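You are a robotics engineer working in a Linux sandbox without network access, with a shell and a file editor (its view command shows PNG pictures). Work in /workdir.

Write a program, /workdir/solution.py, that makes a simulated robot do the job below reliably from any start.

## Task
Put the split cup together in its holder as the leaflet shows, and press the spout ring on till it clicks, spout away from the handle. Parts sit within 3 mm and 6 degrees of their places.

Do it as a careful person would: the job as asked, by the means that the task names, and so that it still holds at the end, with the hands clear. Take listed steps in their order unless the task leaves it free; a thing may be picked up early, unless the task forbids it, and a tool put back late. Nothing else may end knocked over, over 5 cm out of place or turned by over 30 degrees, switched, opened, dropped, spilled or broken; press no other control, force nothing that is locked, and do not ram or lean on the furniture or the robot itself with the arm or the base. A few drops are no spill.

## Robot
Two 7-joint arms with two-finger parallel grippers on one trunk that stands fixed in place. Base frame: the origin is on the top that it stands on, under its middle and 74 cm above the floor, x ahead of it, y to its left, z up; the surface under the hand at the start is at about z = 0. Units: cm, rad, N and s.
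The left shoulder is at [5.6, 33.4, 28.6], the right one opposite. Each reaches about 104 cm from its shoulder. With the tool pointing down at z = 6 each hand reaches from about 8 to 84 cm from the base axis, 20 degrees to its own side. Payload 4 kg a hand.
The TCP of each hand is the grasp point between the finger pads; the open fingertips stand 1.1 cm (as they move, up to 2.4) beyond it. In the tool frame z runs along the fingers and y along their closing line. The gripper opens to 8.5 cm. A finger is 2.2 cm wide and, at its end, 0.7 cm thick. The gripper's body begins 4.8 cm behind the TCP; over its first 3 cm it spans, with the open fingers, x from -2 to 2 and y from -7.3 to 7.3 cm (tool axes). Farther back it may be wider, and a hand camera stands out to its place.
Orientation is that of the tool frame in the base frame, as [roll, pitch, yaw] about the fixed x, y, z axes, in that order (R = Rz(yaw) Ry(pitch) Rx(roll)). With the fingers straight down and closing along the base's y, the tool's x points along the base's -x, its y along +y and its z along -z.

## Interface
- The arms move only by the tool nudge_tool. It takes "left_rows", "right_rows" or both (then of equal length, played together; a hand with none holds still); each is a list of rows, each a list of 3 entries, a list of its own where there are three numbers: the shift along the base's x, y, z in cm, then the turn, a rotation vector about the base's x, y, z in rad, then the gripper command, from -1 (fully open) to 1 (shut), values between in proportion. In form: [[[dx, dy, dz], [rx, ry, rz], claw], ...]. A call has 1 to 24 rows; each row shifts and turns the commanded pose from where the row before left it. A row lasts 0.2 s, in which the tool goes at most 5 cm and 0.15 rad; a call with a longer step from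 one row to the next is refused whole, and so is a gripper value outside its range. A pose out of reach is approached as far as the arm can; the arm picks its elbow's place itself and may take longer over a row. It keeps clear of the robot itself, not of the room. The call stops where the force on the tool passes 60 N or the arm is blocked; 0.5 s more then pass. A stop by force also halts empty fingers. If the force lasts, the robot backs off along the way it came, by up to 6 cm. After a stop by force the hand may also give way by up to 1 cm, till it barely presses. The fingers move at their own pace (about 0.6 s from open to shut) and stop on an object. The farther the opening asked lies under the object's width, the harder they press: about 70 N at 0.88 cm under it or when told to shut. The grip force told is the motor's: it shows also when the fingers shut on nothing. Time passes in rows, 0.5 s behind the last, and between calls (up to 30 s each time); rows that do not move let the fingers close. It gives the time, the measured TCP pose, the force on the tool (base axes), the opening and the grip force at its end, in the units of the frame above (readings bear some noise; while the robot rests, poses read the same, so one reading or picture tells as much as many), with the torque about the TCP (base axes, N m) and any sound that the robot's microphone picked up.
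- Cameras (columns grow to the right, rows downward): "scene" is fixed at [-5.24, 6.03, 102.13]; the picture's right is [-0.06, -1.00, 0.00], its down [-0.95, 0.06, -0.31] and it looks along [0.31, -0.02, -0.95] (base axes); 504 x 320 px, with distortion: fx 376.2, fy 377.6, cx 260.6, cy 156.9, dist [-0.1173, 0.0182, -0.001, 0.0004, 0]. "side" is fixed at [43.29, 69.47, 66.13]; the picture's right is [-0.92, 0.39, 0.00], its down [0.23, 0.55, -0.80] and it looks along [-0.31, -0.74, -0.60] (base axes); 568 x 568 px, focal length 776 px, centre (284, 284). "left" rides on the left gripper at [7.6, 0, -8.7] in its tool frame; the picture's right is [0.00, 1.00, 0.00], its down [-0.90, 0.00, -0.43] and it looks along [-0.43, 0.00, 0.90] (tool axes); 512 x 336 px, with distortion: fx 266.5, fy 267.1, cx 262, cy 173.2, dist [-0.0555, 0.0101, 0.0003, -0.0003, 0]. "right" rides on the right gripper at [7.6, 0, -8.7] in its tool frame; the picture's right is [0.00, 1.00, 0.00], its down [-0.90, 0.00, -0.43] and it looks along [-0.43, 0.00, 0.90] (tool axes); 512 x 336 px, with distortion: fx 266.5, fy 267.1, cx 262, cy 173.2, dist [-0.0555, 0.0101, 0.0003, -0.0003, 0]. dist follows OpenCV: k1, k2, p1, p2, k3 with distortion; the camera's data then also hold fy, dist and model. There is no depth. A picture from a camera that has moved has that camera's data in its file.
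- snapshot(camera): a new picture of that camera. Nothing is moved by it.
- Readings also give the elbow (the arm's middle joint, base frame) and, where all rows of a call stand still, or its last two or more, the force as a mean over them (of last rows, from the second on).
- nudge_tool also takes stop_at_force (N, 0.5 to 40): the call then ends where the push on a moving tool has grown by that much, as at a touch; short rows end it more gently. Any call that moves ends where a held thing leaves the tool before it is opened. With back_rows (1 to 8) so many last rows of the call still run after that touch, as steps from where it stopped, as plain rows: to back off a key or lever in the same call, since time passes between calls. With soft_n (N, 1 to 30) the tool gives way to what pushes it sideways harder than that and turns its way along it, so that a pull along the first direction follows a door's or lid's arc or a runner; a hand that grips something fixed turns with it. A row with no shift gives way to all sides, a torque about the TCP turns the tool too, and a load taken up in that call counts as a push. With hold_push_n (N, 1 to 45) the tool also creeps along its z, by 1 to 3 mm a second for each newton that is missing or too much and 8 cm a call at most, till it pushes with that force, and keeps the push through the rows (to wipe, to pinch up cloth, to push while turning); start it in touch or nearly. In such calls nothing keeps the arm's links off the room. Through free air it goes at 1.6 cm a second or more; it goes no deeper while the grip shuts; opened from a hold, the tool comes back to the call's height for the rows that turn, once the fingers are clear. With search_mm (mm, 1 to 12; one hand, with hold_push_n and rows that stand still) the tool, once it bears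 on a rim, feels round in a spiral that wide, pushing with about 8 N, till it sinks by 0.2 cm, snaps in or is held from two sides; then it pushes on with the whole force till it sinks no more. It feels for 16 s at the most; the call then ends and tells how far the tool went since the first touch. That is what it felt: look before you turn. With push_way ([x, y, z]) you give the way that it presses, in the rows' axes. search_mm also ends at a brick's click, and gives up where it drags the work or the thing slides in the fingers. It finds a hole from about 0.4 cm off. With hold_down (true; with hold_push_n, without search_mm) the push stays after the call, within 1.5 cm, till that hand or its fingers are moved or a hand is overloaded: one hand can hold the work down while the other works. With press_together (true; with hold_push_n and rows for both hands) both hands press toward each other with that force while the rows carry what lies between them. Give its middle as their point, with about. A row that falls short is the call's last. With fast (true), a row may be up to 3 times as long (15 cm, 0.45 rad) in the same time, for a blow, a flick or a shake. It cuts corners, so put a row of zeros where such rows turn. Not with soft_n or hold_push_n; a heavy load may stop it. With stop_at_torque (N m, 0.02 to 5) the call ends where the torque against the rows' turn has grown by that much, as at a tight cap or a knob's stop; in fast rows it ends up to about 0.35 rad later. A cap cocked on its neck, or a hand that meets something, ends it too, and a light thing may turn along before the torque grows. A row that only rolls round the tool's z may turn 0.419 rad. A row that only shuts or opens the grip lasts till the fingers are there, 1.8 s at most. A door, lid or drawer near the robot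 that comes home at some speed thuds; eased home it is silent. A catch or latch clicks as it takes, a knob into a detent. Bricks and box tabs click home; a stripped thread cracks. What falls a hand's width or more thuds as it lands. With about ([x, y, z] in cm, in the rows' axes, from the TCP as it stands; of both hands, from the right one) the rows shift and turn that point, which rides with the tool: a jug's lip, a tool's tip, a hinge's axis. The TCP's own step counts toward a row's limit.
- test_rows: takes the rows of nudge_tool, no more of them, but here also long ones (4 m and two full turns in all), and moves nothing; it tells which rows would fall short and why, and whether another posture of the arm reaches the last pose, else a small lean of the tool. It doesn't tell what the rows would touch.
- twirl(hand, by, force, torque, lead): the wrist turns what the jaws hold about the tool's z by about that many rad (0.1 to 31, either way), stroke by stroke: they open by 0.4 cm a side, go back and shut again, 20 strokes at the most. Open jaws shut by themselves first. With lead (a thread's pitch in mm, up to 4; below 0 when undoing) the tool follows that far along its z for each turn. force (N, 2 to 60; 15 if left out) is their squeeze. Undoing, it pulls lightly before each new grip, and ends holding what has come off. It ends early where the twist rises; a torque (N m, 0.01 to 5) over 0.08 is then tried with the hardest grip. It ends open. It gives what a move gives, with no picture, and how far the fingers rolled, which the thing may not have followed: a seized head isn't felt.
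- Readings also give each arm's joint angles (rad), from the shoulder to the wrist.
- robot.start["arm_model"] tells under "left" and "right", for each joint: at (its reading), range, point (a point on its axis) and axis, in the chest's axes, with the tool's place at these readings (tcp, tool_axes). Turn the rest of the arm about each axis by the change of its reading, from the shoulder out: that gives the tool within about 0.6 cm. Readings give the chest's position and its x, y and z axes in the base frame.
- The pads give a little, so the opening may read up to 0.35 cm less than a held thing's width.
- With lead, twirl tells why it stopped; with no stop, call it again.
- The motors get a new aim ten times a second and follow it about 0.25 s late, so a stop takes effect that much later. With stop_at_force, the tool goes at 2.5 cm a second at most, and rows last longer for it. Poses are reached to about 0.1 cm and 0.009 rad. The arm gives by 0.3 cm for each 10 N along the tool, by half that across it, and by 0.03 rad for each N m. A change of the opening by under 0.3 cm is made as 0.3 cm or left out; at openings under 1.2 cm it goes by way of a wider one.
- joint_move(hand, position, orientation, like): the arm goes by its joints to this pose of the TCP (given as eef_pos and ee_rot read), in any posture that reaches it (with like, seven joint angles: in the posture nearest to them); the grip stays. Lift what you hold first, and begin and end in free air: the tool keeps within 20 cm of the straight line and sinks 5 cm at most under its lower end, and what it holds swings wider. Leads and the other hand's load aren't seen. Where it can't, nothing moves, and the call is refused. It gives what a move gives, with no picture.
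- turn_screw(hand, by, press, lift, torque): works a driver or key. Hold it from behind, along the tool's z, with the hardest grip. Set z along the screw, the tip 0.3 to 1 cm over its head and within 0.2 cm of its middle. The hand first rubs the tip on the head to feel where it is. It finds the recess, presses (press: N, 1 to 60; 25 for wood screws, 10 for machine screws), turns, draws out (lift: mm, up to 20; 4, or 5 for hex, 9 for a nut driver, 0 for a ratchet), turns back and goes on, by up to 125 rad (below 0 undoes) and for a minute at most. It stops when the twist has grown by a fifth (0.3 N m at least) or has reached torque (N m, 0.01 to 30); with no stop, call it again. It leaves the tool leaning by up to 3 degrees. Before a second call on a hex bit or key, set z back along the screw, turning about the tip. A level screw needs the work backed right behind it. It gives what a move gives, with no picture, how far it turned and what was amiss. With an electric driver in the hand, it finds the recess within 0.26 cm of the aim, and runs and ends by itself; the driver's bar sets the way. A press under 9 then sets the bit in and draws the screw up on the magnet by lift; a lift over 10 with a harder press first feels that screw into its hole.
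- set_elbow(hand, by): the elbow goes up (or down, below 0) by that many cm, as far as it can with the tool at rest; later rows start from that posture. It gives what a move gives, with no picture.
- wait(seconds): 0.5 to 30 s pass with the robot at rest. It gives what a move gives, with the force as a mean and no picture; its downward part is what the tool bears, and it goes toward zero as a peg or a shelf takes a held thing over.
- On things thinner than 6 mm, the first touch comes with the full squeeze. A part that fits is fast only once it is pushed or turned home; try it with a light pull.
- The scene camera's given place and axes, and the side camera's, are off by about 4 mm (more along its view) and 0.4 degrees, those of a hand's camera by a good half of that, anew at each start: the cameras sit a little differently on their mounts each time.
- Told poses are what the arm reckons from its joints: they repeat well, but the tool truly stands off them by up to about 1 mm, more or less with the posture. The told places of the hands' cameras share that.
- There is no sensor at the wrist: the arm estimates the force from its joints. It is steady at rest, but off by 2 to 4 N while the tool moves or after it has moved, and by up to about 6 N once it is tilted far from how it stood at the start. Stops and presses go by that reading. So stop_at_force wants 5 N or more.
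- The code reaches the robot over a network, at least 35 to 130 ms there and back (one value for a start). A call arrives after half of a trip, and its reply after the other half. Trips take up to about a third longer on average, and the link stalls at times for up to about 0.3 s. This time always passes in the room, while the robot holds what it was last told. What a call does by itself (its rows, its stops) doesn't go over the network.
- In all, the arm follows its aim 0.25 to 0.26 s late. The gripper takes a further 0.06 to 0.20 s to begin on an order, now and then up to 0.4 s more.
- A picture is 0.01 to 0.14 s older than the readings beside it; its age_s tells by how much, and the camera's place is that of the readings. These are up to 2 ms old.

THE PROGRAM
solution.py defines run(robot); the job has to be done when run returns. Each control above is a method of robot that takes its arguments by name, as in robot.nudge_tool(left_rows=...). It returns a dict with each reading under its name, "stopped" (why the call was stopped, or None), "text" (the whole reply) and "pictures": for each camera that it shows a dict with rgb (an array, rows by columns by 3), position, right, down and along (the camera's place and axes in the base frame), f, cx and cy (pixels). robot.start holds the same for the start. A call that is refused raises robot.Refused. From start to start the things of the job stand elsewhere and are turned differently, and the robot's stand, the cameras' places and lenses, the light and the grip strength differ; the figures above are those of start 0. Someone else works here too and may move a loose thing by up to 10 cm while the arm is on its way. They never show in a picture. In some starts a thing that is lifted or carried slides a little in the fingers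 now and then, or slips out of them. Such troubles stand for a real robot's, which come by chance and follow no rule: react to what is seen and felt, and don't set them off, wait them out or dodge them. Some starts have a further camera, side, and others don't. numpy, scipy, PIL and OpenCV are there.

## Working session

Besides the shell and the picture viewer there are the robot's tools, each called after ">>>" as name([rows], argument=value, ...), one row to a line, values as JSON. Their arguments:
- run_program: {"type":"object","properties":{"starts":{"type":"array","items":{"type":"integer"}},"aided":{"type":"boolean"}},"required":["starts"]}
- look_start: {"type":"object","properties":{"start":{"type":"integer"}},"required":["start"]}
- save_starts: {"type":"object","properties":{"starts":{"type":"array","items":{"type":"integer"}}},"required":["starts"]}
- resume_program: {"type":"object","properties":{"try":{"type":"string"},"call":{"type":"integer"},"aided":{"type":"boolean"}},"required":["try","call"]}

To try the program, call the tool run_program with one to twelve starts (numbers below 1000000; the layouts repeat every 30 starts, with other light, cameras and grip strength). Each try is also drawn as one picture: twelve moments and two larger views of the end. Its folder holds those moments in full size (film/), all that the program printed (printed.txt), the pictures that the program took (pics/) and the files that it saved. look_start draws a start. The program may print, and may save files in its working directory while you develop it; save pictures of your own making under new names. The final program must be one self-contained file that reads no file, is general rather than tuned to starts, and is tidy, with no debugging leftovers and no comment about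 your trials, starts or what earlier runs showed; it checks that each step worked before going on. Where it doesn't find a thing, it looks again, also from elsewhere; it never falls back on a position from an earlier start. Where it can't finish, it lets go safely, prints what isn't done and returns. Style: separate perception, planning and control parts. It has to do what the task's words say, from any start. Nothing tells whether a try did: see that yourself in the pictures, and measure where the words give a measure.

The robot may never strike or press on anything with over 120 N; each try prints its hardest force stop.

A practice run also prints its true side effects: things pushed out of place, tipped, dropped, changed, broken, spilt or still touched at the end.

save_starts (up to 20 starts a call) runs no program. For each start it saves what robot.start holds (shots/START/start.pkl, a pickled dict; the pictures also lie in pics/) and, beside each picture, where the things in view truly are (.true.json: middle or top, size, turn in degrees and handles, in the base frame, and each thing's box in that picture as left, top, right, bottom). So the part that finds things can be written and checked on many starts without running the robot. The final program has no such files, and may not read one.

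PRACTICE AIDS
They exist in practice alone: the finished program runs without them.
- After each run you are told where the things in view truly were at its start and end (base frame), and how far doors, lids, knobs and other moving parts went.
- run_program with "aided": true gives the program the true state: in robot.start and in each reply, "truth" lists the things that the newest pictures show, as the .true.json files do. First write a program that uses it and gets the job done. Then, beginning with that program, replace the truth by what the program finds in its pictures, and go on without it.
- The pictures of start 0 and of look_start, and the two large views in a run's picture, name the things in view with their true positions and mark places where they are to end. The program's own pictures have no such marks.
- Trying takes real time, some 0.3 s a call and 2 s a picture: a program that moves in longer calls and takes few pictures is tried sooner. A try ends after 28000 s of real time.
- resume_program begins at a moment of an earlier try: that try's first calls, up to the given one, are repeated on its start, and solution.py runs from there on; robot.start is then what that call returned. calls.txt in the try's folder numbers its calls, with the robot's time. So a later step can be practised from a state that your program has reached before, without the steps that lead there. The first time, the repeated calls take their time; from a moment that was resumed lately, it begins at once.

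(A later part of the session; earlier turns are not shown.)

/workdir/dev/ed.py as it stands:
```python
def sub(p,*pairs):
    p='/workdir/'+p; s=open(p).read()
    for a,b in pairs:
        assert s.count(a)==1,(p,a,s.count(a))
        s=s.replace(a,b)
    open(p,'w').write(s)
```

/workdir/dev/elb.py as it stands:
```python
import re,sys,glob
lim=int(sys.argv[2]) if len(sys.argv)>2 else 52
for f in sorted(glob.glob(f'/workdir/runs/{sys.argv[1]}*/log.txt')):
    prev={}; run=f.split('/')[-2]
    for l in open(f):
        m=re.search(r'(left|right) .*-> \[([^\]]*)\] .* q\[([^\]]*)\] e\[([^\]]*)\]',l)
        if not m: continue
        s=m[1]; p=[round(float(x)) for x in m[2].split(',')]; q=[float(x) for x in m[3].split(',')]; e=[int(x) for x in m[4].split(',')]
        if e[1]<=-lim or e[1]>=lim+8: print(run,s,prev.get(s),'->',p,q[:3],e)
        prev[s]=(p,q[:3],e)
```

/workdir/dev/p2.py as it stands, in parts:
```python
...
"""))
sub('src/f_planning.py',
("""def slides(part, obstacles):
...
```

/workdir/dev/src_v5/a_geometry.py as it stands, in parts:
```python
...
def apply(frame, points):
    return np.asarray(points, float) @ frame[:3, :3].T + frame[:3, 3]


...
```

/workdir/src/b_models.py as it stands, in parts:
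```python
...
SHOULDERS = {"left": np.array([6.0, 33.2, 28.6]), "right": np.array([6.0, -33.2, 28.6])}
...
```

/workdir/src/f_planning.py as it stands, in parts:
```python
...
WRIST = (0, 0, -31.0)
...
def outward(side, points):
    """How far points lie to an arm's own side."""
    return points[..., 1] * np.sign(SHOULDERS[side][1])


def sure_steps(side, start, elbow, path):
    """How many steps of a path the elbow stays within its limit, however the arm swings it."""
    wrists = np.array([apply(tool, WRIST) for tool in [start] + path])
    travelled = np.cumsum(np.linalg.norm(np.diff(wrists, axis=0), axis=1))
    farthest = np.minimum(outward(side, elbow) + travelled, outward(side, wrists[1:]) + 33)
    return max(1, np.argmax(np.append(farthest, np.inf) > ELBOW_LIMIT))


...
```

```bash
cd /workdir; cat > /tmp/ed5.py <<'EOF'
from ed import sub
sub('src/f_planning.py',
('''    """How many steps of a path the elbow stays within its limit, however the arm swings it."""
    wrists = np.array([apply(tool, WRIST) for tool in [start] + path])
    travelled = np.cumsum(np.linalg.norm(np.diff(wrists, axis=0), axis=1))
    farthest = np.minimum(outward(side, elbow) + travelled, outward(side, wrists[1:]) + 33)
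''','''    """For how many steps of a path the elbow stays within its limit. It moves about as fast as the wrist,
    but may swing round while the arm is folded tight."""
    wrists = np.array([apply(tool, WRIST) for tool in [start] + path])
    folded = np.linalg.norm(wrists[1:] - SHOULDERS[side], axis=1) < 34
    strides = np.maximum(1.2 * np.linalg.norm(np.diff(wrists, axis=0), axis=1), 7 * folded)
    farthest = np.minimum(outward(side, elbow) + np.cumsum(strides), outward(side, wrists[1:]) + 33)
'''))
EOF
PYTHONPATH=dev python3 /tmp/ed5.py; dev/build.sh dev/e13.py
```

```text
2158 solution.py
```

>>> run_program(starts=[140,200,230,260], aided=true)

```text
start 140: the program ran to its end; ended at 1017 s after 574 calls; force stops 0; side effects: none; picture: runs/030_start140/film.png
truly, at the start (base frame, cm): medium divider middle [26.3, 24.0, 5.4], turned -173.0 degrees; narrow divider middle [19.9, 23.2, 5.4], turned -173.0 degrees; wide divider middle [29.4, 24.4, 5.4], turned -173.0 degrees; medium divider middle [32.6, 24.8, 5.4], turned -173.0 degrees; narrow divider middle [23.1, 23.6, 5.4], turned -173.0 degrees; cup handle middle [13.1, 10.9, 2.4], turned -58.0 degrees; spout ring middle [32.3, -5.7, 1.2], turned -96.0 degrees; cup leaflet middle [55.6, 15.2, 13.3], turned -90.0 degrees; split cup middle [25.0, 9.4, 4.6], turned -180.0 degrees; divider rack middle [26.3, 24.0, 1.3], turned -83.0 degrees
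truly, at the end (base frame, cm): medium divider middle [26.3, 24.0, 5.4], turned -173.0 degrees; narrow divider middle [19.9, 23.2, 5.4], turned -173.0 degrees; wide divider middle [29.4, 24.4, 5.4], turned -173.0 degrees; medium divider middle [32.6, 24.8, 5.4], turned -173.0 degrees; narrow divider middle [23.1, 23.6, 5.4], turned -173.0 degrees; cup handle middle [13.1, 10.9, 2.4], turned -58.0 degrees; spout ring middle [32.3, -5.7, 1.2], turned -96.0 degrees; divider rack middle [26.3, 24.0, 1.3], turned -83.0 degrees; cup leaflet middle [55.6, 15.2, 13.3], turned -90.0 degrees

start 200: the program ran to its end; ended at 1083 s after 575 calls; force stops 0; side effects: none; picture: runs/030_start200/film.png
truly, at the start (base frame, cm): medium divider middle [26.3, 24.0, 5.4], turned -173.0 degrees; narrow divider middle [19.9, 23.2, 5.4], turned -173.0 degrees; wide divider middle [29.4, 24.4, 5.4], turned -173.0 degrees; medium divider middle [32.6, 24.8, 5.4], turned -173.0 degrees; narrow divider middle [23.1, 23.6, 5.4], turned -173.0 degrees; cup handle middle [13.1, 10.9, 2.4], turned -58.0 degrees; spout ring middle [32.3, -5.7, 1.2], turned -96.0 degrees; cup leaflet middle [55.6, 15.1, 13.3], turned -90.0 degrees; split cup middle [25.0, 9.4, 4.6], turned -180.0 degrees; divider rack middle [26.3, 24.0, 1.3], turned -83.0 degrees
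truly, at the end (base frame, cm): medium divider middle [26.3, 24.0, 5.4], turned -173.0 degrees; narrow divider middle [19.9, 23.2, 5.4], turned -173.0 degrees; wide divider middle [29.4, 24.4, 5.4], turned -173.0 degrees; medium divider middle [32.6, 24.8, 5.4], turned -173.0 degrees; narrow divider middle [23.1, 23.6, 5.4], turned -173.0 degrees; cup handle middle [13.1, 10.9, 2.4], turned -58.0 degrees; spout ring middle [32.3, -5.7, 1.2], turned -96.0 degrees; split cup middle [25.0, 9.4, 4.6], turned -180.0 degrees; divider rack middle [26.3, 24.0, 1.3], turned -83.0 degrees; cup leaflet middle [55.6, 15.1, 13.3], turned -90.0 degrees

start 230: the program ran to its end; ended at 1183 s after 617 calls; force stops 0; side effects: none; picture: runs/030_start230/film.png
truly, at the start (base frame, cm): medium divider middle [26.3, 24.0, 5.4], turned -173.0 degrees; narrow divider middle [19.9, 23.2, 5.4], turned -173.0 degrees; wide divider middle [29.4, 24.4, 5.4], turned -173.0 degrees; medium divider middle [32.6, 24.8, 5.4], turned -173.0 degrees; narrow divider middle [23.1, 23.6, 5.4], turned -173.0 degrees; cup handle middle [13.1, 10.9, 2.4], turned -58.0 degrees; spout ring middle [32.3, -5.7, 1.2], turned -96.0 degrees; cup leaflet middle [55.6, 15.1, 13.3], turned -90.0 degrees; split cup middle [25.0, 9.4, 4.6], turned -180.0 degrees; divider rack middle [26.3, 24.0, 1.3], turned -83.0 degrees
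truly, at the end (base frame, cm): medium divider middle [26.3, 24.0, 5.4], turned -173.0 degrees; narrow divider middle [19.9, 23.2, 5.4], turned -173.0 degrees; wide divider middle [29.4, 24.4, 5.4], turned -173.0 degrees; medium divider middle [32.6, 24.8, 5.4], turned -173.0 degrees; narrow divider middle [23.1, 23.6, 5.4], turned -173.0 degrees; cup handle middle [13.1, 10.9, 2.4], turned -58.0 degrees; spout ring middle [32.3, -5.7, 1.2], turned -96.0 degrees; cup leaflet middle [55.6, 15.1, 13.3], turned -90.0 degrees; split cup middle [25.0, 9.4, 4.6], turned -180.0 degrees

start 260: the program ran to its end; ended at 1072 s after 609 calls; force stops 0; side effects: none; picture: runs/030_start260/film.png
truly, at the start (base frame, cm): medium divider middle [26.3, 24.0, 5.4], turned -173.0 degrees; narrow divider middle [19.9, 23.2, 5.4], turned -173.0 degrees; wide divider middle [29.4, 24.4, 5.4], turned -173.0 degrees; medium divider middle [32.6, 24.8, 5.4], turned -173.0 degrees; narrow divider middle [23.1, 23.6, 5.4], turned -173.0 degrees; cup handle middle [13.1, 10.9, 2.4], turned -58.0 degrees; spout ring middle [32.3, -5.7, 1.2], turned -96.0 degrees; split cup middle [25.0, 9.4, 4.6], turned -180.0 degrees; cup leaflet middle [55.6, 15.2, 13.3], turned -90.0 degrees; divider rack middle [26.3, 24.0, 1.3], turned -83.0 degrees
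truly, at the end (base frame, cm): medium divider middle [26.3, 24.0, 5.4], turned -173.0 degrees; narrow divider middle [19.9, 23.2, 5.4], turned -173.0 degrees; wide divider middle [29.4, 24.4, 5.4], turned -173.0 degrees; medium divider middle [32.6, 24.8, 5.4], turned -173.0 degrees; narrow divider middle [23.1, 23.6, 5.4], turned -173.0 degrees; cup handle middle [13.1, 10.9, 2.4], turned -58.0 degrees; spout ring middle [32.3, -5.7, 1.2], turned -96.0 degrees; split cup middle [25.0, 9.4, 4.6], turned -180.0 degrees; divider rack middle [26.3, 24.0, 1.3], turned -83.0 degrees; cup leaflet middle [55.6, 15.2, 13.3], turned -90.0 degrees
```

```bash
cd /workdir; for f in runs/030*/log.txt; do echo == $f leant $(grep -c leant $f) setelbow $(grep -c SETELBOW $f) parkfail $(grep -c PARKFAIL $f); grep "^TROUBLE" $f | cut -c1-160 | sed 's/\[.*//' | sort | uniq -c; grep leant $f | cut -c1-330; done; python3 dev/elb.py 030 54 | cut -c1-150 | head -30
```

```text
== runs/030_start140/log.txt leant 0 setelbow 22 parkfail 0
      9 TROUBLE joint_move was refused: it found no way there; nothing moved
      1 TROUBLE the left hand has no way to 
== runs/030_start200/log.txt leant 0 setelbow 20 parkfail 1
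      7 TROUBLE joint_move was refused: it found no way there; nothing moved
      2 TROUBLE the left hand has no way to 
      1 TROUBLE the right hand has no way to 
== runs/030_start230/log.txt leant 0 setelbow 12 parkfail 0
      3 TROUBLE joint_move was refused: it found no way there; nothing moved
      1 TROUBLE the left hand has no way to 
      1 TROUBLE the right hand did not arrive: out of reach
== runs/030_start260/log.txt leant 0 setelbow 24 parkfail 0
      1 TROUBLE the left hand has no way to 
      1 TROUBLE the right hand has no way to 
030_start140 right ([53, -39, 22], [-0.9, 0.4, -0.5], [16, -46, 67]) -> [54, -42, 19] [-1.1, 0.6, -0.7] [15, -55, 64]
030_start140 right ([35, -42, 38], [1.0, -0.1, 1.1], [4, -38, 70]) -> [35, -42, 38] [1.7, -0.7, 1.0] [11, -60, 60]
030_start140 right ([35, -42, 38], [1.7, -0.7, 1.0], [11, -60, 60]) -> [35, -42, 38] [1.7, -0.7, 1.0] [12, -61, 60]
030_start140 right ([35, -42, 38], [1.7, -0.7, 1.0], [12, -61, 60]) -> [35, -42, 38] [1.8, -0.8, 1.0] [13, -61, 59]
030_start200 right ([25, -49, 34], [0.4, -0.2, 0.5], [-3, -38, 69]) -> [34, -42, 38] [1.4, -0.5, 1.1] [4, -54, 65]
030_start200 right ([47, -40, 23], [1.8, -0.1, 2.3], [9, -37, 70]) -> [52, -42, 20] [1.6, -0.6, 2.0] [9, -56, 64]
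030_start200 right ([17, -47, 38], [0.5, -0.3, 0.3], [-5, -40, 69]) -> [30, -43, 38] [1.2, -0.6, 0.8] [-3, -54, 64]
030_start230 right ([16, -11, 18], [-0.1, 1.5, -1.9], [48, -37, 31]) -> [22, -12, 38] [-0.6, 1.0, -2.2] [33, -54, 54]
030_start230 right ([35, -41, 38], [-1.8, 0.1, -1.6], [4, -35, 71]) -> [35, -41, 38] [-1.3, 0.7, -2.1] [11, -60, 61]
030_start230 right ([35, -41, 38], [-1.3, 0.7, -2.1], [11, -60, 61]) -> [35, -41, 38] [-1.3, 0.7, -2.1] [12, -60, 60]
030_start230 right ([35, -41, 38], [-1.3, 0.7, -2.1], [12, -60, 60]) -> [35, -41, 38] [-1.3, 0.8, -2.1] [13, -61, 59]
```

```bash
cd /workdir; ls; ls runs | tail -20; wc -l src/*.py; cat dev/build.sh; cat dev/e13.py
```

```text
dev
pics
runs
shots
solution.py
src
start0
v
027_start129
027_start132
027_start133
027_start135
028_start140
028_start143
028_start146
028_start149
028_start152
028_start155
028_start158
028_start161
028_start164
028_start167
029_start140
029_start170
030_start140
030_start200
030_start230
030_start260
   189 src/a_geometry.py
   145 src/b_models.py
   239 src/c_vision.py
   311 src/d_finding.py
   136 src/e_scene.py
   501 src/f_planning.py
   185 src/g_control.py
   396 src/h_job.py
  2102 total
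#!/bin/bash
# dev build (with hooks) or final build
cd /workdir
if [ "$1" = final ]; then cat src/[a-h]_*.py | grep -v '# DEV$' > solution.py
else cat src/[a-h]_*.py dev/hooks.py $1 > solution.py; fi
python3 -c "import ast;ast.parse(open('/workdir/solution.py').read())" && wc -l solution.py
def _scene(robot, job):
    sc = job.scene
    for t in robot.start['truth']['things'] if isinstance(robot.start['truth'], dict) else robot.start['truth']:
        c = t['centre']; a = np.radians(t['yaw']); n = t['name']
        if 'leaflet' in n: sc.leaflet = upright(c[0], c[1], a + np.pi / 2) @ pose((-9.65, 0, 0))
        elif 'split' in n: sc.cup = upright(c[0], c[1] + 0.6, 0)
def run(robot):
    job = Job(robot); _scene(robot, job); sc = job.scene
    r = np.random.default_rng(int(robot.start['pictures']['scene']['rgb'].sum()))
    for hand in job.hands.values(): hand.move(at_height(hand.aim, 38))
    for hand in job.hands.values(): job.park(hand)
    for n in range(45):
        k = r.random()
        if k < 0.15: sts = STATIONS[r.integers(2)]
        elif k < 0.35: sts = round_point(np.array([r.uniform(8, 55), r.uniform(-52, 20), 0]), sc.bodies())
        else:
            side = ['left', 'right'][int(r.random() < 0.8)]; sts = []
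            while len(sts) < 3:
                y = r.uniform(-50, -20) if r.random() < 0.65 else r.uniform(-20, 40)
                t = tool_pose((r.uniform(10, 55), y, r.uniform(16, 24) if y > -35 else r.uniform(10, 20)), r.uniform(-4, 4), r.choice([0, 0.4, -0.4, 0.8, -0.8, 0.8, -0.8]))
                if effort(side, t) < 3.5 and room_for(empty_hand(8.5), t, sc.bodies()) > 2: sts.append((side, t))
        for side, t in sts:
            try:
                job.take(side).travel(t, sc.bodies())
            except Trouble as e: log("TROUBLE", e)
```

```bash
cd /workdir; cat src/g_control.py
```

```text
# =====================================================================================
# Control
# =====================================================================================


class Trouble(Exception):
    """A step did not go as planned; the job looks again and tries anew."""


class Link:
    """The robot and its latest readings."""

    def __init__(self, robot):
        self.robot, self.readings = robot, dict(robot.start)
        self.snapped = False

    def call(self, name, **arguments):
        try:
            reply = getattr(self.robot, name)(**arguments)
        except self.robot.Refused as refusal:
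            raise Trouble(f"{name} was refused: {refusal}")
        self.readings.update(reply)
        self.snapped |= any(line.startswith("heard") and ("snap" in line or "click" in line)
                            for line in reply.get("text", "").splitlines())
        return reply

    def picture(self, camera):
        return self.call("snapshot", camera=camera)["pictures"][camera]


class Hand:
    """One arm with its gripper and camera.

    aim is the commanded pose of the tool, part what the hand holds and held that part's pose in
    the tool. mount corrects the camera's told place; cup is the cup's pose as this hand sees it.
    """

    def __init__(self, link, side):
        self.link, self.side = link, side
        self.claw = 1 - 2 * min(self.opening / FULL_OPENING, 1.0)
        self.aim, self.mount, self.cup = self.tool, np.eye(4), None
        self.part = self.held = None

    def _read(self, name):
        return np.array(self.link.readings[f"{self.side}_{name}"], float)

    @property
    def tool(self):
        return pose(self._read("eef_pos"), Rotation.from_euler("xyz", self._read("ee_rot")).as_rotvec())

    @property
    def opening(self):
        return float(self._read("width"))

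    @property
    def force(self):
        return self._read("force")

    @property
    def elbow(self):
        return self._read("elbow")

    @property
    def twist(self):
        joint = self._read("joint angles")[6] * (1 if self.side == "right" else -1)
        return joint + wrap(twist_of(self.side, self.tool) - joint)

    @property
    def is_wound(self):
        """While the upper arm stands upright, the joints that roll it drift against each other."""
        return abs(self._read("joint angles")[2]) > 1.0

    @property
    def load(self):
        """The hand and what it holds, in the tool frame."""
        return empty_hand(self.opening) + ([Body(self.part.kind.shape, self.held)] if self.part else [])

    def _rows(self, path):
        return [[(b[:3, 3] - a[:3, 3]).tolist(), turn_between(a, b).tolist(), self.claw]
                for a, b in zip([self.aim] + path, path)]

    def can_follow(self, legs):
        """Whether the arm reaches along these paths, one after the other."""
        stride = int(np.ceil(sum(map(len, legs)) / (24 - len(legs))))
        keys = [tool for leg in legs for tool in leg[::-stride][::-1]]
        try:
            reply = self.link.call("test_rows", **{self.side + "_rows": self._rows(keys)})
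        except Trouble:
            return False
        return "fall short" not in reply["text"]

    def follow(self, path, **options):
        """Go through the poses; gives the reason if the arm stopped early."""
        for first in range(0, len(path), 24):
            piece = path[first:first + 24]
            reply = self.link.call("nudge_tool", **{self.side + "_rows": self._rows(piece)}, **options)
            stopped = reply["stopped"] or ("out of reach" if "out of reach" in reply["text"] else None)
            self.aim = self.tool if stopped else piece[-1]
            if self.part is not None and self.opening < 0.15:
                name, self.part = self.part.kind.name, None
                raise Trouble(f"the {name} slipped out of the fingers")
            if stopped:
                return stopped
        return None

    def move(self, goal, step=3.0, **options):
        """A straight move. Fingers that only touch a thing may be told that it left them; they go on."""
        stopped = self.follow(between(self.aim, goal, step=step), **options)
        if stopped and "left the tool" in stopped and self.part is None:
            stopped = self.follow(between(self.aim, goal, step=step), **options)
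        return stopped

    def reach(self, goal, step=3.0, **options):
        """A straight move that has to arrive."""
        stopped = self.move(goal, step, **options)
        if stopped:
            raise Trouble(f"the {self.side} hand was stopped: {stopped}")

    def settle(self, goal, point=(0, 0, 0), within=0.03, tries=4):
        """Small steps until a point that rides with the tool stands over its place at the goal."""
        for _ in range(tries):
            error = apply(goal, point) - apply(self.tool, point)
            if np.linalg.norm(error[:2]) < within and abs(error[2]) < 0.12:
                break
            self.follow([shifted(self.aim, 0.8 * error)])

    def withdraw(self, length, obstacles):
        self.reach(way_out(self.aim, self.load, obstacles, length), 0.8)

    def route_to(self, goal, obstacles):
        for legs in routes(self.side, self.aim, self.twist, goal, self.load, obstacles, 3.0 if self.part else 4.0):
            if self.can_follow(legs):
                return sum(legs, [])
        return None

    def tuck_elbow(self):
        """The arm picks its elbow's place itself; raising the elbow draws it in from the side."""
        if outward(self.side, self.elbow) > ELBOW_LIMIT - 14:
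            with suppress(Trouble):
                self.link.call("set_elbow", hand=self.side, by=30)

    def travel(self, goal, obstacles):
        """Go round the obstacles to a pose in free air, where any offset left by a contact shows."""
        path = self.route_to(goal, obstacles)
        if path is None:
            raise Trouble(f"the {self.side} hand has no way to {goal[:3, 3].round(1)}")
        stopped = None
        while path and not stopped:
            count = sure_steps(self.side, self.aim, self.elbow, path)
            stopped, path = self.follow(path[:count]), path[count:]
            self.tuck_elbow()
        distance, angle = gap_between(self.tool, goal)
        if stopped and (distance > 0.6 or angle > 0.05):
            raise Trouble(f"the {self.side} hand did not arrive: {stopped}")
        if distance > 0.3 or angle > 0.02:
            self.aim = self.tool

    def climb(self, obstacles):
        """Get high over the table in short moves, each in a direction that the arm can go."""
        for _ in range(10):
            if self.aim[2, 3] > 32:
                return
            paths = climbs(self.side, self.aim, self.load, obstacles)
            self.follow(next((path for path in paths if self.can_follow([path])), []), stop_at_force=15)
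        raise Trouble(f"the {self.side} hand is hemmed in")

    def go_home(self):
        """Go by the joints to the parking place, in the arm's easiest posture; for use high over the table."""
        home = PARKED[self.side]
        try:
            self.link.call("joint_move", hand=self.side, position=home[:3, 3].tolist(), like=PARKED_JOINTS,
                           orientation=Rotation.from_matrix(home[:3, :3]).as_euler("xyz").tolist())
        finally:
            self.aim = self.tool

    def set_opening(self, width):
        claw = float(np.clip(1 - 2 * width / FULL_OPENING, -1, 1))
        if abs(claw - self.claw) > 0.01:
            self.claw = claw
            self.follow([self.aim])

    def look(self):
        return View(self.link.picture(self.side), self.tool, self.opening).correct(self.mount)
```

```bash
cd /workdir; cat src/h_job.py
```

```text
# =====================================================================================
# The job
# =====================================================================================

# Where to try a part that does not go into its guide, beside the place that the pictures give.
ENTRY_OFFSETS = [(0, 0), (0, 0), (0.15, 0), (-0.15, 0), (0, 0.15), (0, -0.15), (0.15, 0.15), (-0.15, -0.15),
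                 (0.15, -0.15), (-0.15, 0.15), (0.3, 0), (-0.3, 0), (0, 0.3), (0, -0.3)]
ATTEMPTS, MOST_PRESS = 8, 51.0


class Job:
    """done counts the leaflet's steps that are finished; plan is the one being carried out.

    tried lists the picks of the present step, searched the points where its parts were looked for.
    """

    def __init__(self, robot):
        self.link = Link(robot)
        self.hands = {side: Hand(self.link, side) for side in SHOULDERS}
        self.scene = Scene()
        self.done, self.plan, self.tried, self.searched = 0, None, [], []

    @property
    def kind(self):
        return STEPS[self.done][0]

    @property
    def goal(self):
        return self.scene.cup @ STEPS[self.done][1]

    # --- Looking. ----------------------------------------------------------------------

    def park(self, hand):
        if gap_between(hand.aim, PARKED[hand.side])[0] < 1 and not hand.is_wound:
            return
        try:
            hand.travel(gate(hand.side, hand.aim), self.scene.bodies())
        except Trouble:
            log("PARKFAIL")  # DEV
            hand.climb(self.scene.bodies())
        hand.go_home()

    def take(self, side):
        """The hand of this side in an easy posture, with the other one out of its way."""
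        for hand in sorted(self.hands.values(), key=lambda hand: hand.side == side):
            if hand.side != side or hand.is_wound:
                self.park(hand)
        return self.hands[side]

    def overview(self):
        """A view of the whole table with both arms out of the way."""
        for hand in self.hands.values():
            self.park(hand)
        return View(self.link.picture("scene"))

    def look_from(self, stations):
        """(hand, view) pairs from those of the stations that can be reached."""
        looks = []
        for side, tool in stations:
            with suppress(Trouble):
                hand = self.take(side)
                hand.set_opening(FULL_OPENING)
                hand.travel(tool, self.scene.bodies())
                looks.append((hand, hand.look()))
        log("LOOKS", len(looks), "of", len(stations))  # DEV
        return looks

    def get_bearings(self):
        """Find the leaflet and the cup, calibrate both hand cameras on the cup, then find the parts."""
        scene = self.scene
        for hand in self.hands.values():
            hand.move(at_height(hand.aim, max(hand.aim[2, 3], PARKED[hand.side][2, 3])))
        overview, looks = self.overview(), []
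        for stations in STATIONS:
            looks += self.look_from(stations)
            views = [view for _, view in looks]
            scene.leaflet = find_leaflet([overview] + views)
            scene.cup = find_cup(views, scene.bodies(HOLDER, CUP))
            if scene.leaflet is not None and scene.cup is not None:
                break
        if scene.cup is None:
            raise Trouble("the cup was not found")
        for side in SHOULDERS:
            looks += self.calibrate(side)
        scene.find_parts([view.correct(hand.mount) for hand, view in looks])
        log("SCENE", [(p.kind.name, None if p.where is None else vec(p.where)[[0, 1, 5]]) for p in scene.parts])  # DEV

    def calibrate(self, side):
        hand, looks = self.hands[side], []
        for twists in ((-1.5, 0, 1.5), (2.2, 0.7, -0.7, -2.2)):
            looks += self.look_from([(side, over_cup(side, self.scene.cup, twist)) for twist in twists])
            found = calibrate([view for _, view in looks], self.scene.cup, self.scene.bodies(HOLDER, CUP))
            if found:
                hand.cup, hand.mount = found
                self.scene.cup = hand.cup
                log("CAL", side, vec(hand.cup), vec(hand.mount))  # DEV
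                return looks
        raise Trouble(f"the {side} camera could not be calibrated on the cup")

    def locate(self, part, point, views=()):
        """Look for a lost part round a point from close by; False if it is not there."""
        views = [view for _, view in self.look_from(round_point(point, self.scene.bodies()))] + list(views)
        at_cup = part.kind is self.kind and np.linalg.norm((point - self.goal[:3, 3])[:2]) < 8
        return bool(views) and self.scene.find_lost(part, views, point, self.goal if at_cup else None)

    def search(self, part, views):
        """Look for a lost part wherever its colour shows; points that were tried twice come last."""
        points = traces([self.overview()] + views, part.kind.colour, self.scene.bodies(), part.near)
        points.sort(key=lambda point: sum(np.linalg.norm(point - other) < 4 for other in self.searched) // 2)
        log("TRACES", part.kind.name, np.round(points, 1).tolist(), part.near)  # DEV
        for point in points[:3] + [self.goal[:3, 3]]:
            self.searched.append(point)
            if self.locate(part, point, views):
                return

    def survey(self):
        """Look over the table anew, and from elsewhere if a part of the kind that is next is not found."""
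        scene, views = self.scene, []
        for stations in STATIONS:
            views += [view for _, view in self.look_from(stations)]
            if not views:
                continue
            scene.find_parts(views)
            for part in scene.loose():
                if part.where is None:
                    self.search(part, views)
            log("SCENE", [(p.kind.name, None if p.where is None else vec(p.where)[[0, 1, 5]]) for p in self.scene.parts])  # DEV
            if all(part.where is not None for part in scene.loose(self.kind)):
                return

    # --- Taking a part. ----------------------------------------------------------------

    def reachable(self, candidates):
        """The best of the plans that has room and that its arm can follow, or None."""
        for plan in islice(clear_plans(candidates, self.scene.bodies(), self.tried), 30):
            hand = self.take(plan.side)
            if (hand.can_follow(plan_paths(plan, hand.aim, hand.twist))
                    and hand.route_to(backed(plan.part.where @ plan.grip.tool, FAR_LOOK), self.scene.bodies())):
                log("PLAN", plan.side, round(plan.cost, 2), plan.part.kind.name, vec(plan.part.where), "grip", plan.grip.width, plan.grip.opening, round(plan.grip.feel, 1), "tilt", round(tilt_of(plan.part.where @ plan.grip.tool), 2), round(tilt_of(plan.goal @ plan.grip.tool), 2), "to", apply(plan.goal, plan.part.kind.shape.middle).round(1))  # DEV
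                return plan
        return None

    def choose(self):
        """A plan for the next part and the action that carries it out. Fallen dividers go before racked ones."""
        scene, goal = self.scene, self.goal
        known = [part for part in scene.loose(self.kind) if part.where is not None]
        ways = [(self.put_in, lambda part: direct_plans(part, goal)),
                (self.put_aside, lambda part: staging_plans(part, resting_places(scene, part, goal))),
                (self.drag, lambda part: drag_plans(part, scene.bodies(part)) if part.play is not IN_RACK else [])]
        for racked, (action, plans_for) in product((False, True), ways):
            plan = self.reachable([plan for part in known if (part.play is IN_RACK) == racked
                                   for plan in plans_for(part)])
            if plan:
                return plan, action
        raise Trouble(f"no hand can take the {self.kind.name}" if known else f"no {self.kind.name} is in sight")

    def close_in(self, plan):
        """Bring the open hand to the part, looking twice; False if the plan no longer fits."""
        hand, part, grip = self.hands[plan.side], plan.part, plan.grip
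        hand.set_opening(grip.opening)
        hand.travel(backed(part.where @ grip.tool, FAR_LOOK), self.scene.bodies())
        for next_distance, search in ((NEAR_LOOK, True), (0.0, False)):
            expected = part.where
            if not self.scene.follow_part(part, hand.look(), search):
                raise Trouble(f"the {part.kind.name} is not where it was")
            distance, angle = gap_between(part.where, expected)
            if distance > 1.0 or angle > 0.15 or np.isinf(pick_cost(part, grip, self.scene.bodies(part), 0.05)):
                hand.reach(backed(expected @ grip.tool, FAR_LOOK))
                return False
            hand.reach(backed(part.where @ grip.tool, next_distance), 1.0, stop_at_force=12)
        hand.settle(part.where @ grip.tool, within=0.08, tries=2)
        return True

    def pick(self, plan):
        hand, part, grip = self.hands[plan.side], plan.part, plan.grip
        if grip.feel and hand.move(backed(hand.aim, -grip.feel), 0.08, stop_at_force=6):
            hand.move(backed(hand.aim, fingertip(grip.width) - fingertip(grip.opening)), 0.1)
        hand.set_opening(0)
        log("GRIP", vec(inverse(part.where @ grip.tool) @ hand.tool), hand.opening, hand.force)  # DEV
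        if abs(hand.opening - grip.width) > 0.3:
            hand.set_opening(grip.opening)
            raise Trouble(f"the fingers did not close on the {part.kind.name} as they should")
        hand.part, hand.held = part, centred(inverse(hand.tool) @ part.where, grip)
        part.lose()
        hand.withdraw(10, self.scene.bodies())

    # --- Putting a part down or in. ----------------------------------------------------

    def let_go(self, hand):
        part, hand.part = hand.part, None
        part.where = hand.tool @ hand.held
        hand.set_opening(hand.opening + LET_GO)
        hand.reach(backed(hand.aim, BACK_OFF), 1.5)

    def set_down(self, hand, goal):
        """Lower the held part to the table until it touches, and let it go there."""
        tool = goal @ inverse(hand.held)
        hand.travel(shifted(tool, 4 * UP), self.scene.bodies())
        if not hand.move(shifted(tool, 1.0 * UP), 0.3, stop_at_force=8):
            hand.move(shifted(tool, -1.5 * UP), 0.1, stop_at_force=6)
        self.let_go(hand)

    def find_again(self, plan):
        if not self.locate(plan.part, apply(plan.goal, plan.part.kind.shape.middle)):
            raise Trouble(f"the {plan.part.kind.name} is not seen where it was left")

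    def put_aside(self, plan):
        """Lay the part on a free place, to take it anew from there."""
        self.pick(plan)
        self.set_down(self.hands[plan.side], plan.goal)
        self.find_again(plan)

    def drag(self, plan):
        """Pull the part over the table with shut fingertips."""
        hand, part = self.hands[plan.side], plan.part
        shift = (plan.goal[:3, 3] - part.where[:3, 3]) * (1, 1, 0)
        if not hand.move(shifted(hand.aim, -2 * UP), 0.1, stop_at_force=6):
            raise Trouble(f"the fingertips did not meet the {part.kind.name}")
        hand.move(shifted(hand.aim, shift), 0.5, hold_push_n=7, push_way=[0, 0, -1])
        hand.aim, part.where = hand.tool, plan.goal
        hand.withdraw(8, self.scene.bodies(part))
        self.find_again(plan)

    def take_aim(self, hand):
        """Look at the held part over the cup; gives the cup's pose as seen from here."""
        kind = hand.part.kind
        cup, held, in_place, seen = self.scene.sight_held(hand.look(), hand.cup, kind, hand.held, hand.opening)
        if not in_place:
            raise Trouble("the cup is not seen in its place")
        if not seen:
            raise Trouble(f"the {kind.name} is not seen in the fingers")
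        hand.held = held
        return cup

    def insert(self, hand, goal):
        """Lower the held part into its guide toward the goal, a pose in the cup; gives the height left."""
        kind = hand.part.kind
        bottom = kind.shape.underside(goal)

        def tool_at(z, offset=(0, 0)):
            return cup @ shifted(goal, (*offset, z - bottom)) @ inverse(hand.held)

        def height():
            return kind.shape.underside(inverse(cup) @ hand.tool @ hand.held)

        cup = hand.cup
        hand.travel(tool_at(HOVER), self.scene.bodies())
        cup = self.take_aim(hand)
        hand.reach(tool_at(CUP_RIM + 1.0), 1.5)
        cup = self.take_aim(hand)
        for offset in ENTRY_OFFSETS:
            hand.move(tool_at(kind.entry + 0.3, offset), 0.5, stop_at_force=8)
            cup = self.take_aim(hand)
            hand.settle(tool_at(kind.entry + 0.25, offset), apply(hand.held, kind.shape.middle))
            log("OFF", vec(inverse(cup) @ hand.tool @ hand.held))  # DEV
            hand.move(shifted(hand.aim, (kind.guided - 0.35 - kind.entry - 0.25) * UP), 0.12, stop_at_force=8)
            log("ENTRY", kind.name, offset, round(height(), 2), "in" if height() < kind.guided else "BLOCK")  # DEV
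            if height() < kind.guided:
                break
        else:
            raise Trouble(f"the {kind.name} does not enter")
        if height() > bottom + 1:
            if not hand.move(tool_at(bottom + 0.7, np.divide(offset, 2)), 0.5, stop_at_force=12):
                hand.move(tool_at(bottom - 0.5, np.divide(offset, 2)), 0.1, stop_at_force=7)
        log("DOWN", vec(inverse(cup) @ hand.tool @ hand.held))  # DEV
        return height() - bottom

    def put_in(self, plan):
        """Put the part in its place and see that it is there. No guide sets the ring's turn, so that is measured."""
        hand, part = self.hands[plan.side], plan.part
        goal = inverse(self.scene.cup) @ plan.goal
        self.pick(plan)
        short = self.insert(hand, goal)
        self.let_go(hand)
        if part.kind is not RING and short < 0.5 and self.scene.sight_placed(part, hand.look(), hand.cup @ goal):
            part.where = plan.goal
        else:
            self.find_again(plan)

    def over_ring(self, ring):
        """Bring a hand over the ring; gives it and the pose in which both fingertips meet the collar."""
        for side, tool in press_poses(self.scene, ring):
            hand = self.take(side)
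            hand.set_opening(FULL_OPENING)
            above = shifted(hand.cup @ tool, 4 * UP)
            if hand.route_to(above, self.scene.bodies()):
                hand.travel(above, self.scene.bodies())
                offset = self.scene.sight_ring(ring, hand.look(), hand.cup @ STEPS[-1][1])
                if offset is None:
                    raise Trouble("the ring is not seen on the cup")
                return hand, shifted(hand.cup @ tool, offset)
        raise Trouble("no hand can reach over the ring")

    def press_ring(self, ring):
        """Press until the ring clicks. The fingers are fully open, since only at their stop are they stiff."""
        hand, tool = self.over_ring(ring)
        hand.reach(shifted(tool, 0.8 * UP), 1.0, stop_at_force=12)
        hand.settle(shifted(tool, 0.8 * UP), within=0.06, tries=3)
        hand.move(shifted(hand.aim, -1.6 * UP), 0.1, stop_at_force=6)
        touch = hand.tool[2, 3]
        for _ in range(12):
            if self.link.snapped or hand.force[2] > MOST_PRESS or hand.tool[2, 3] < touch - 0.5:
                break
            hand.reach(shifted(hand.aim, -0.22 * UP))
        hand.reach(shifted(tool, 6 * UP), 1.0)
        if not self.link.snapped:
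            raise Trouble("the ring did not click")
        ring.where = at_height(self.goal, RING_HOME)
        if not self.scene.sight_placed(ring, hand.look(), ring.where):
            print("The ring clicked, but is not clearly seen on the cup.")

    # --- The whole. --------------------------------------------------------------------

    def do_step(self):
        """Bring a part of the next kind to its goal, by way of the table if one grip will not do."""
        for _ in range(ATTEMPTS):
            for part in self.scene.loose(self.kind):
                if part.where is not None and part.kind.apart(part.where, self.goal) < 0.6:
                    if part.kind is RING:
                        self.press_ring(part)
                    else:
                        part.where = self.goal
                    part.placed = True
                    return
            self.plan, action = self.choose()
            self.tried.append((self.plan.side, self.plan.part.where @ self.plan.grip.tool))
            if self.close_in(self.plan):
                action(self.plan)
        raise Trouble(f"the {self.kind.name} does not come to its place")

    def empty(self, hand):
        """Lay what a hand holds on a free place of the table, or else on whatever is under it."""
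        grip = Grip(inverse(hand.held), hand.opening, hand.opening)
        plans = put_downs(hand.side, hand.part, grip, resting_places(self.scene, hand.part, self.goal))
        for plan in sorted(plans, key=lambda plan: plan.cost)[:10]:
            if hand.route_to(shifted(plan.goal @ grip.tool, 4 * UP), self.scene.bodies()):
                with suppress(Trouble):
                    self.set_down(hand, plan.goal)
                break
        if hand.part is not None:
            hand.move(at_height(hand.aim, 0), 0.3, stop_at_force=7)
            self.let_go(hand)

    def back_out(self):
        """After a trouble, get both hands free and empty."""
        for hand in self.hands.values():
            with suppress(Trouble):
                if hand.aim[2, 3] < 25:
                    hand.withdraw(10, self.scene.bodies())
            with suppress(Trouble):
                if hand.part is not None:
                    self.empty(hand)
        if self.plan is not None:
            self.plan.part.lose(self.hands[self.plan.side].aim[:3, 3])
        self.plan = None

    def persist(self, action, look_again=None):
        """Try an action until it works. A picture that cannot be evaluated counts as a trouble, too."""
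        for attempt in range(ATTEMPTS):
            try:
                if attempt and look_again:
                    look_again()
                return action()
            except (Trouble, ValueError, cv2.error) as trouble:
                print(f"Trouble: {trouble}.")
                log("TROUBLE", trouble)  # DEV
                self.back_out()
        raise Trouble(f"{ATTEMPTS} attempts failed")

    def assemble(self):
        self.persist(self.get_bearings)
        while self.done < len(STEPS):
            self.link.snapped = False
            self.persist(self.do_step, self.survey)
            self.done, self.plan, self.tried, self.searched = self.done + 1, None, [], []

    def finish(self):
        """Leave the hands open and clear, and say how far the job got."""
        self.back_out()
        for hand in self.hands.values():
            with suppress(Trouble):
                self.park(hand)
        left = [kind.name for kind, _ in STEPS[self.done:]]
        print("Not in place: " + ", ".join(left) + "." if left else "The cup is assembled.")


def run(robot):
    job = Job(robot)
    try:
        job.assemble()
    except Exception as error:
        print(f"Stopped: {error}.")
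        log("STOPPED", __import__("traceback").format_exc())  # DEV
    job.finish()
```

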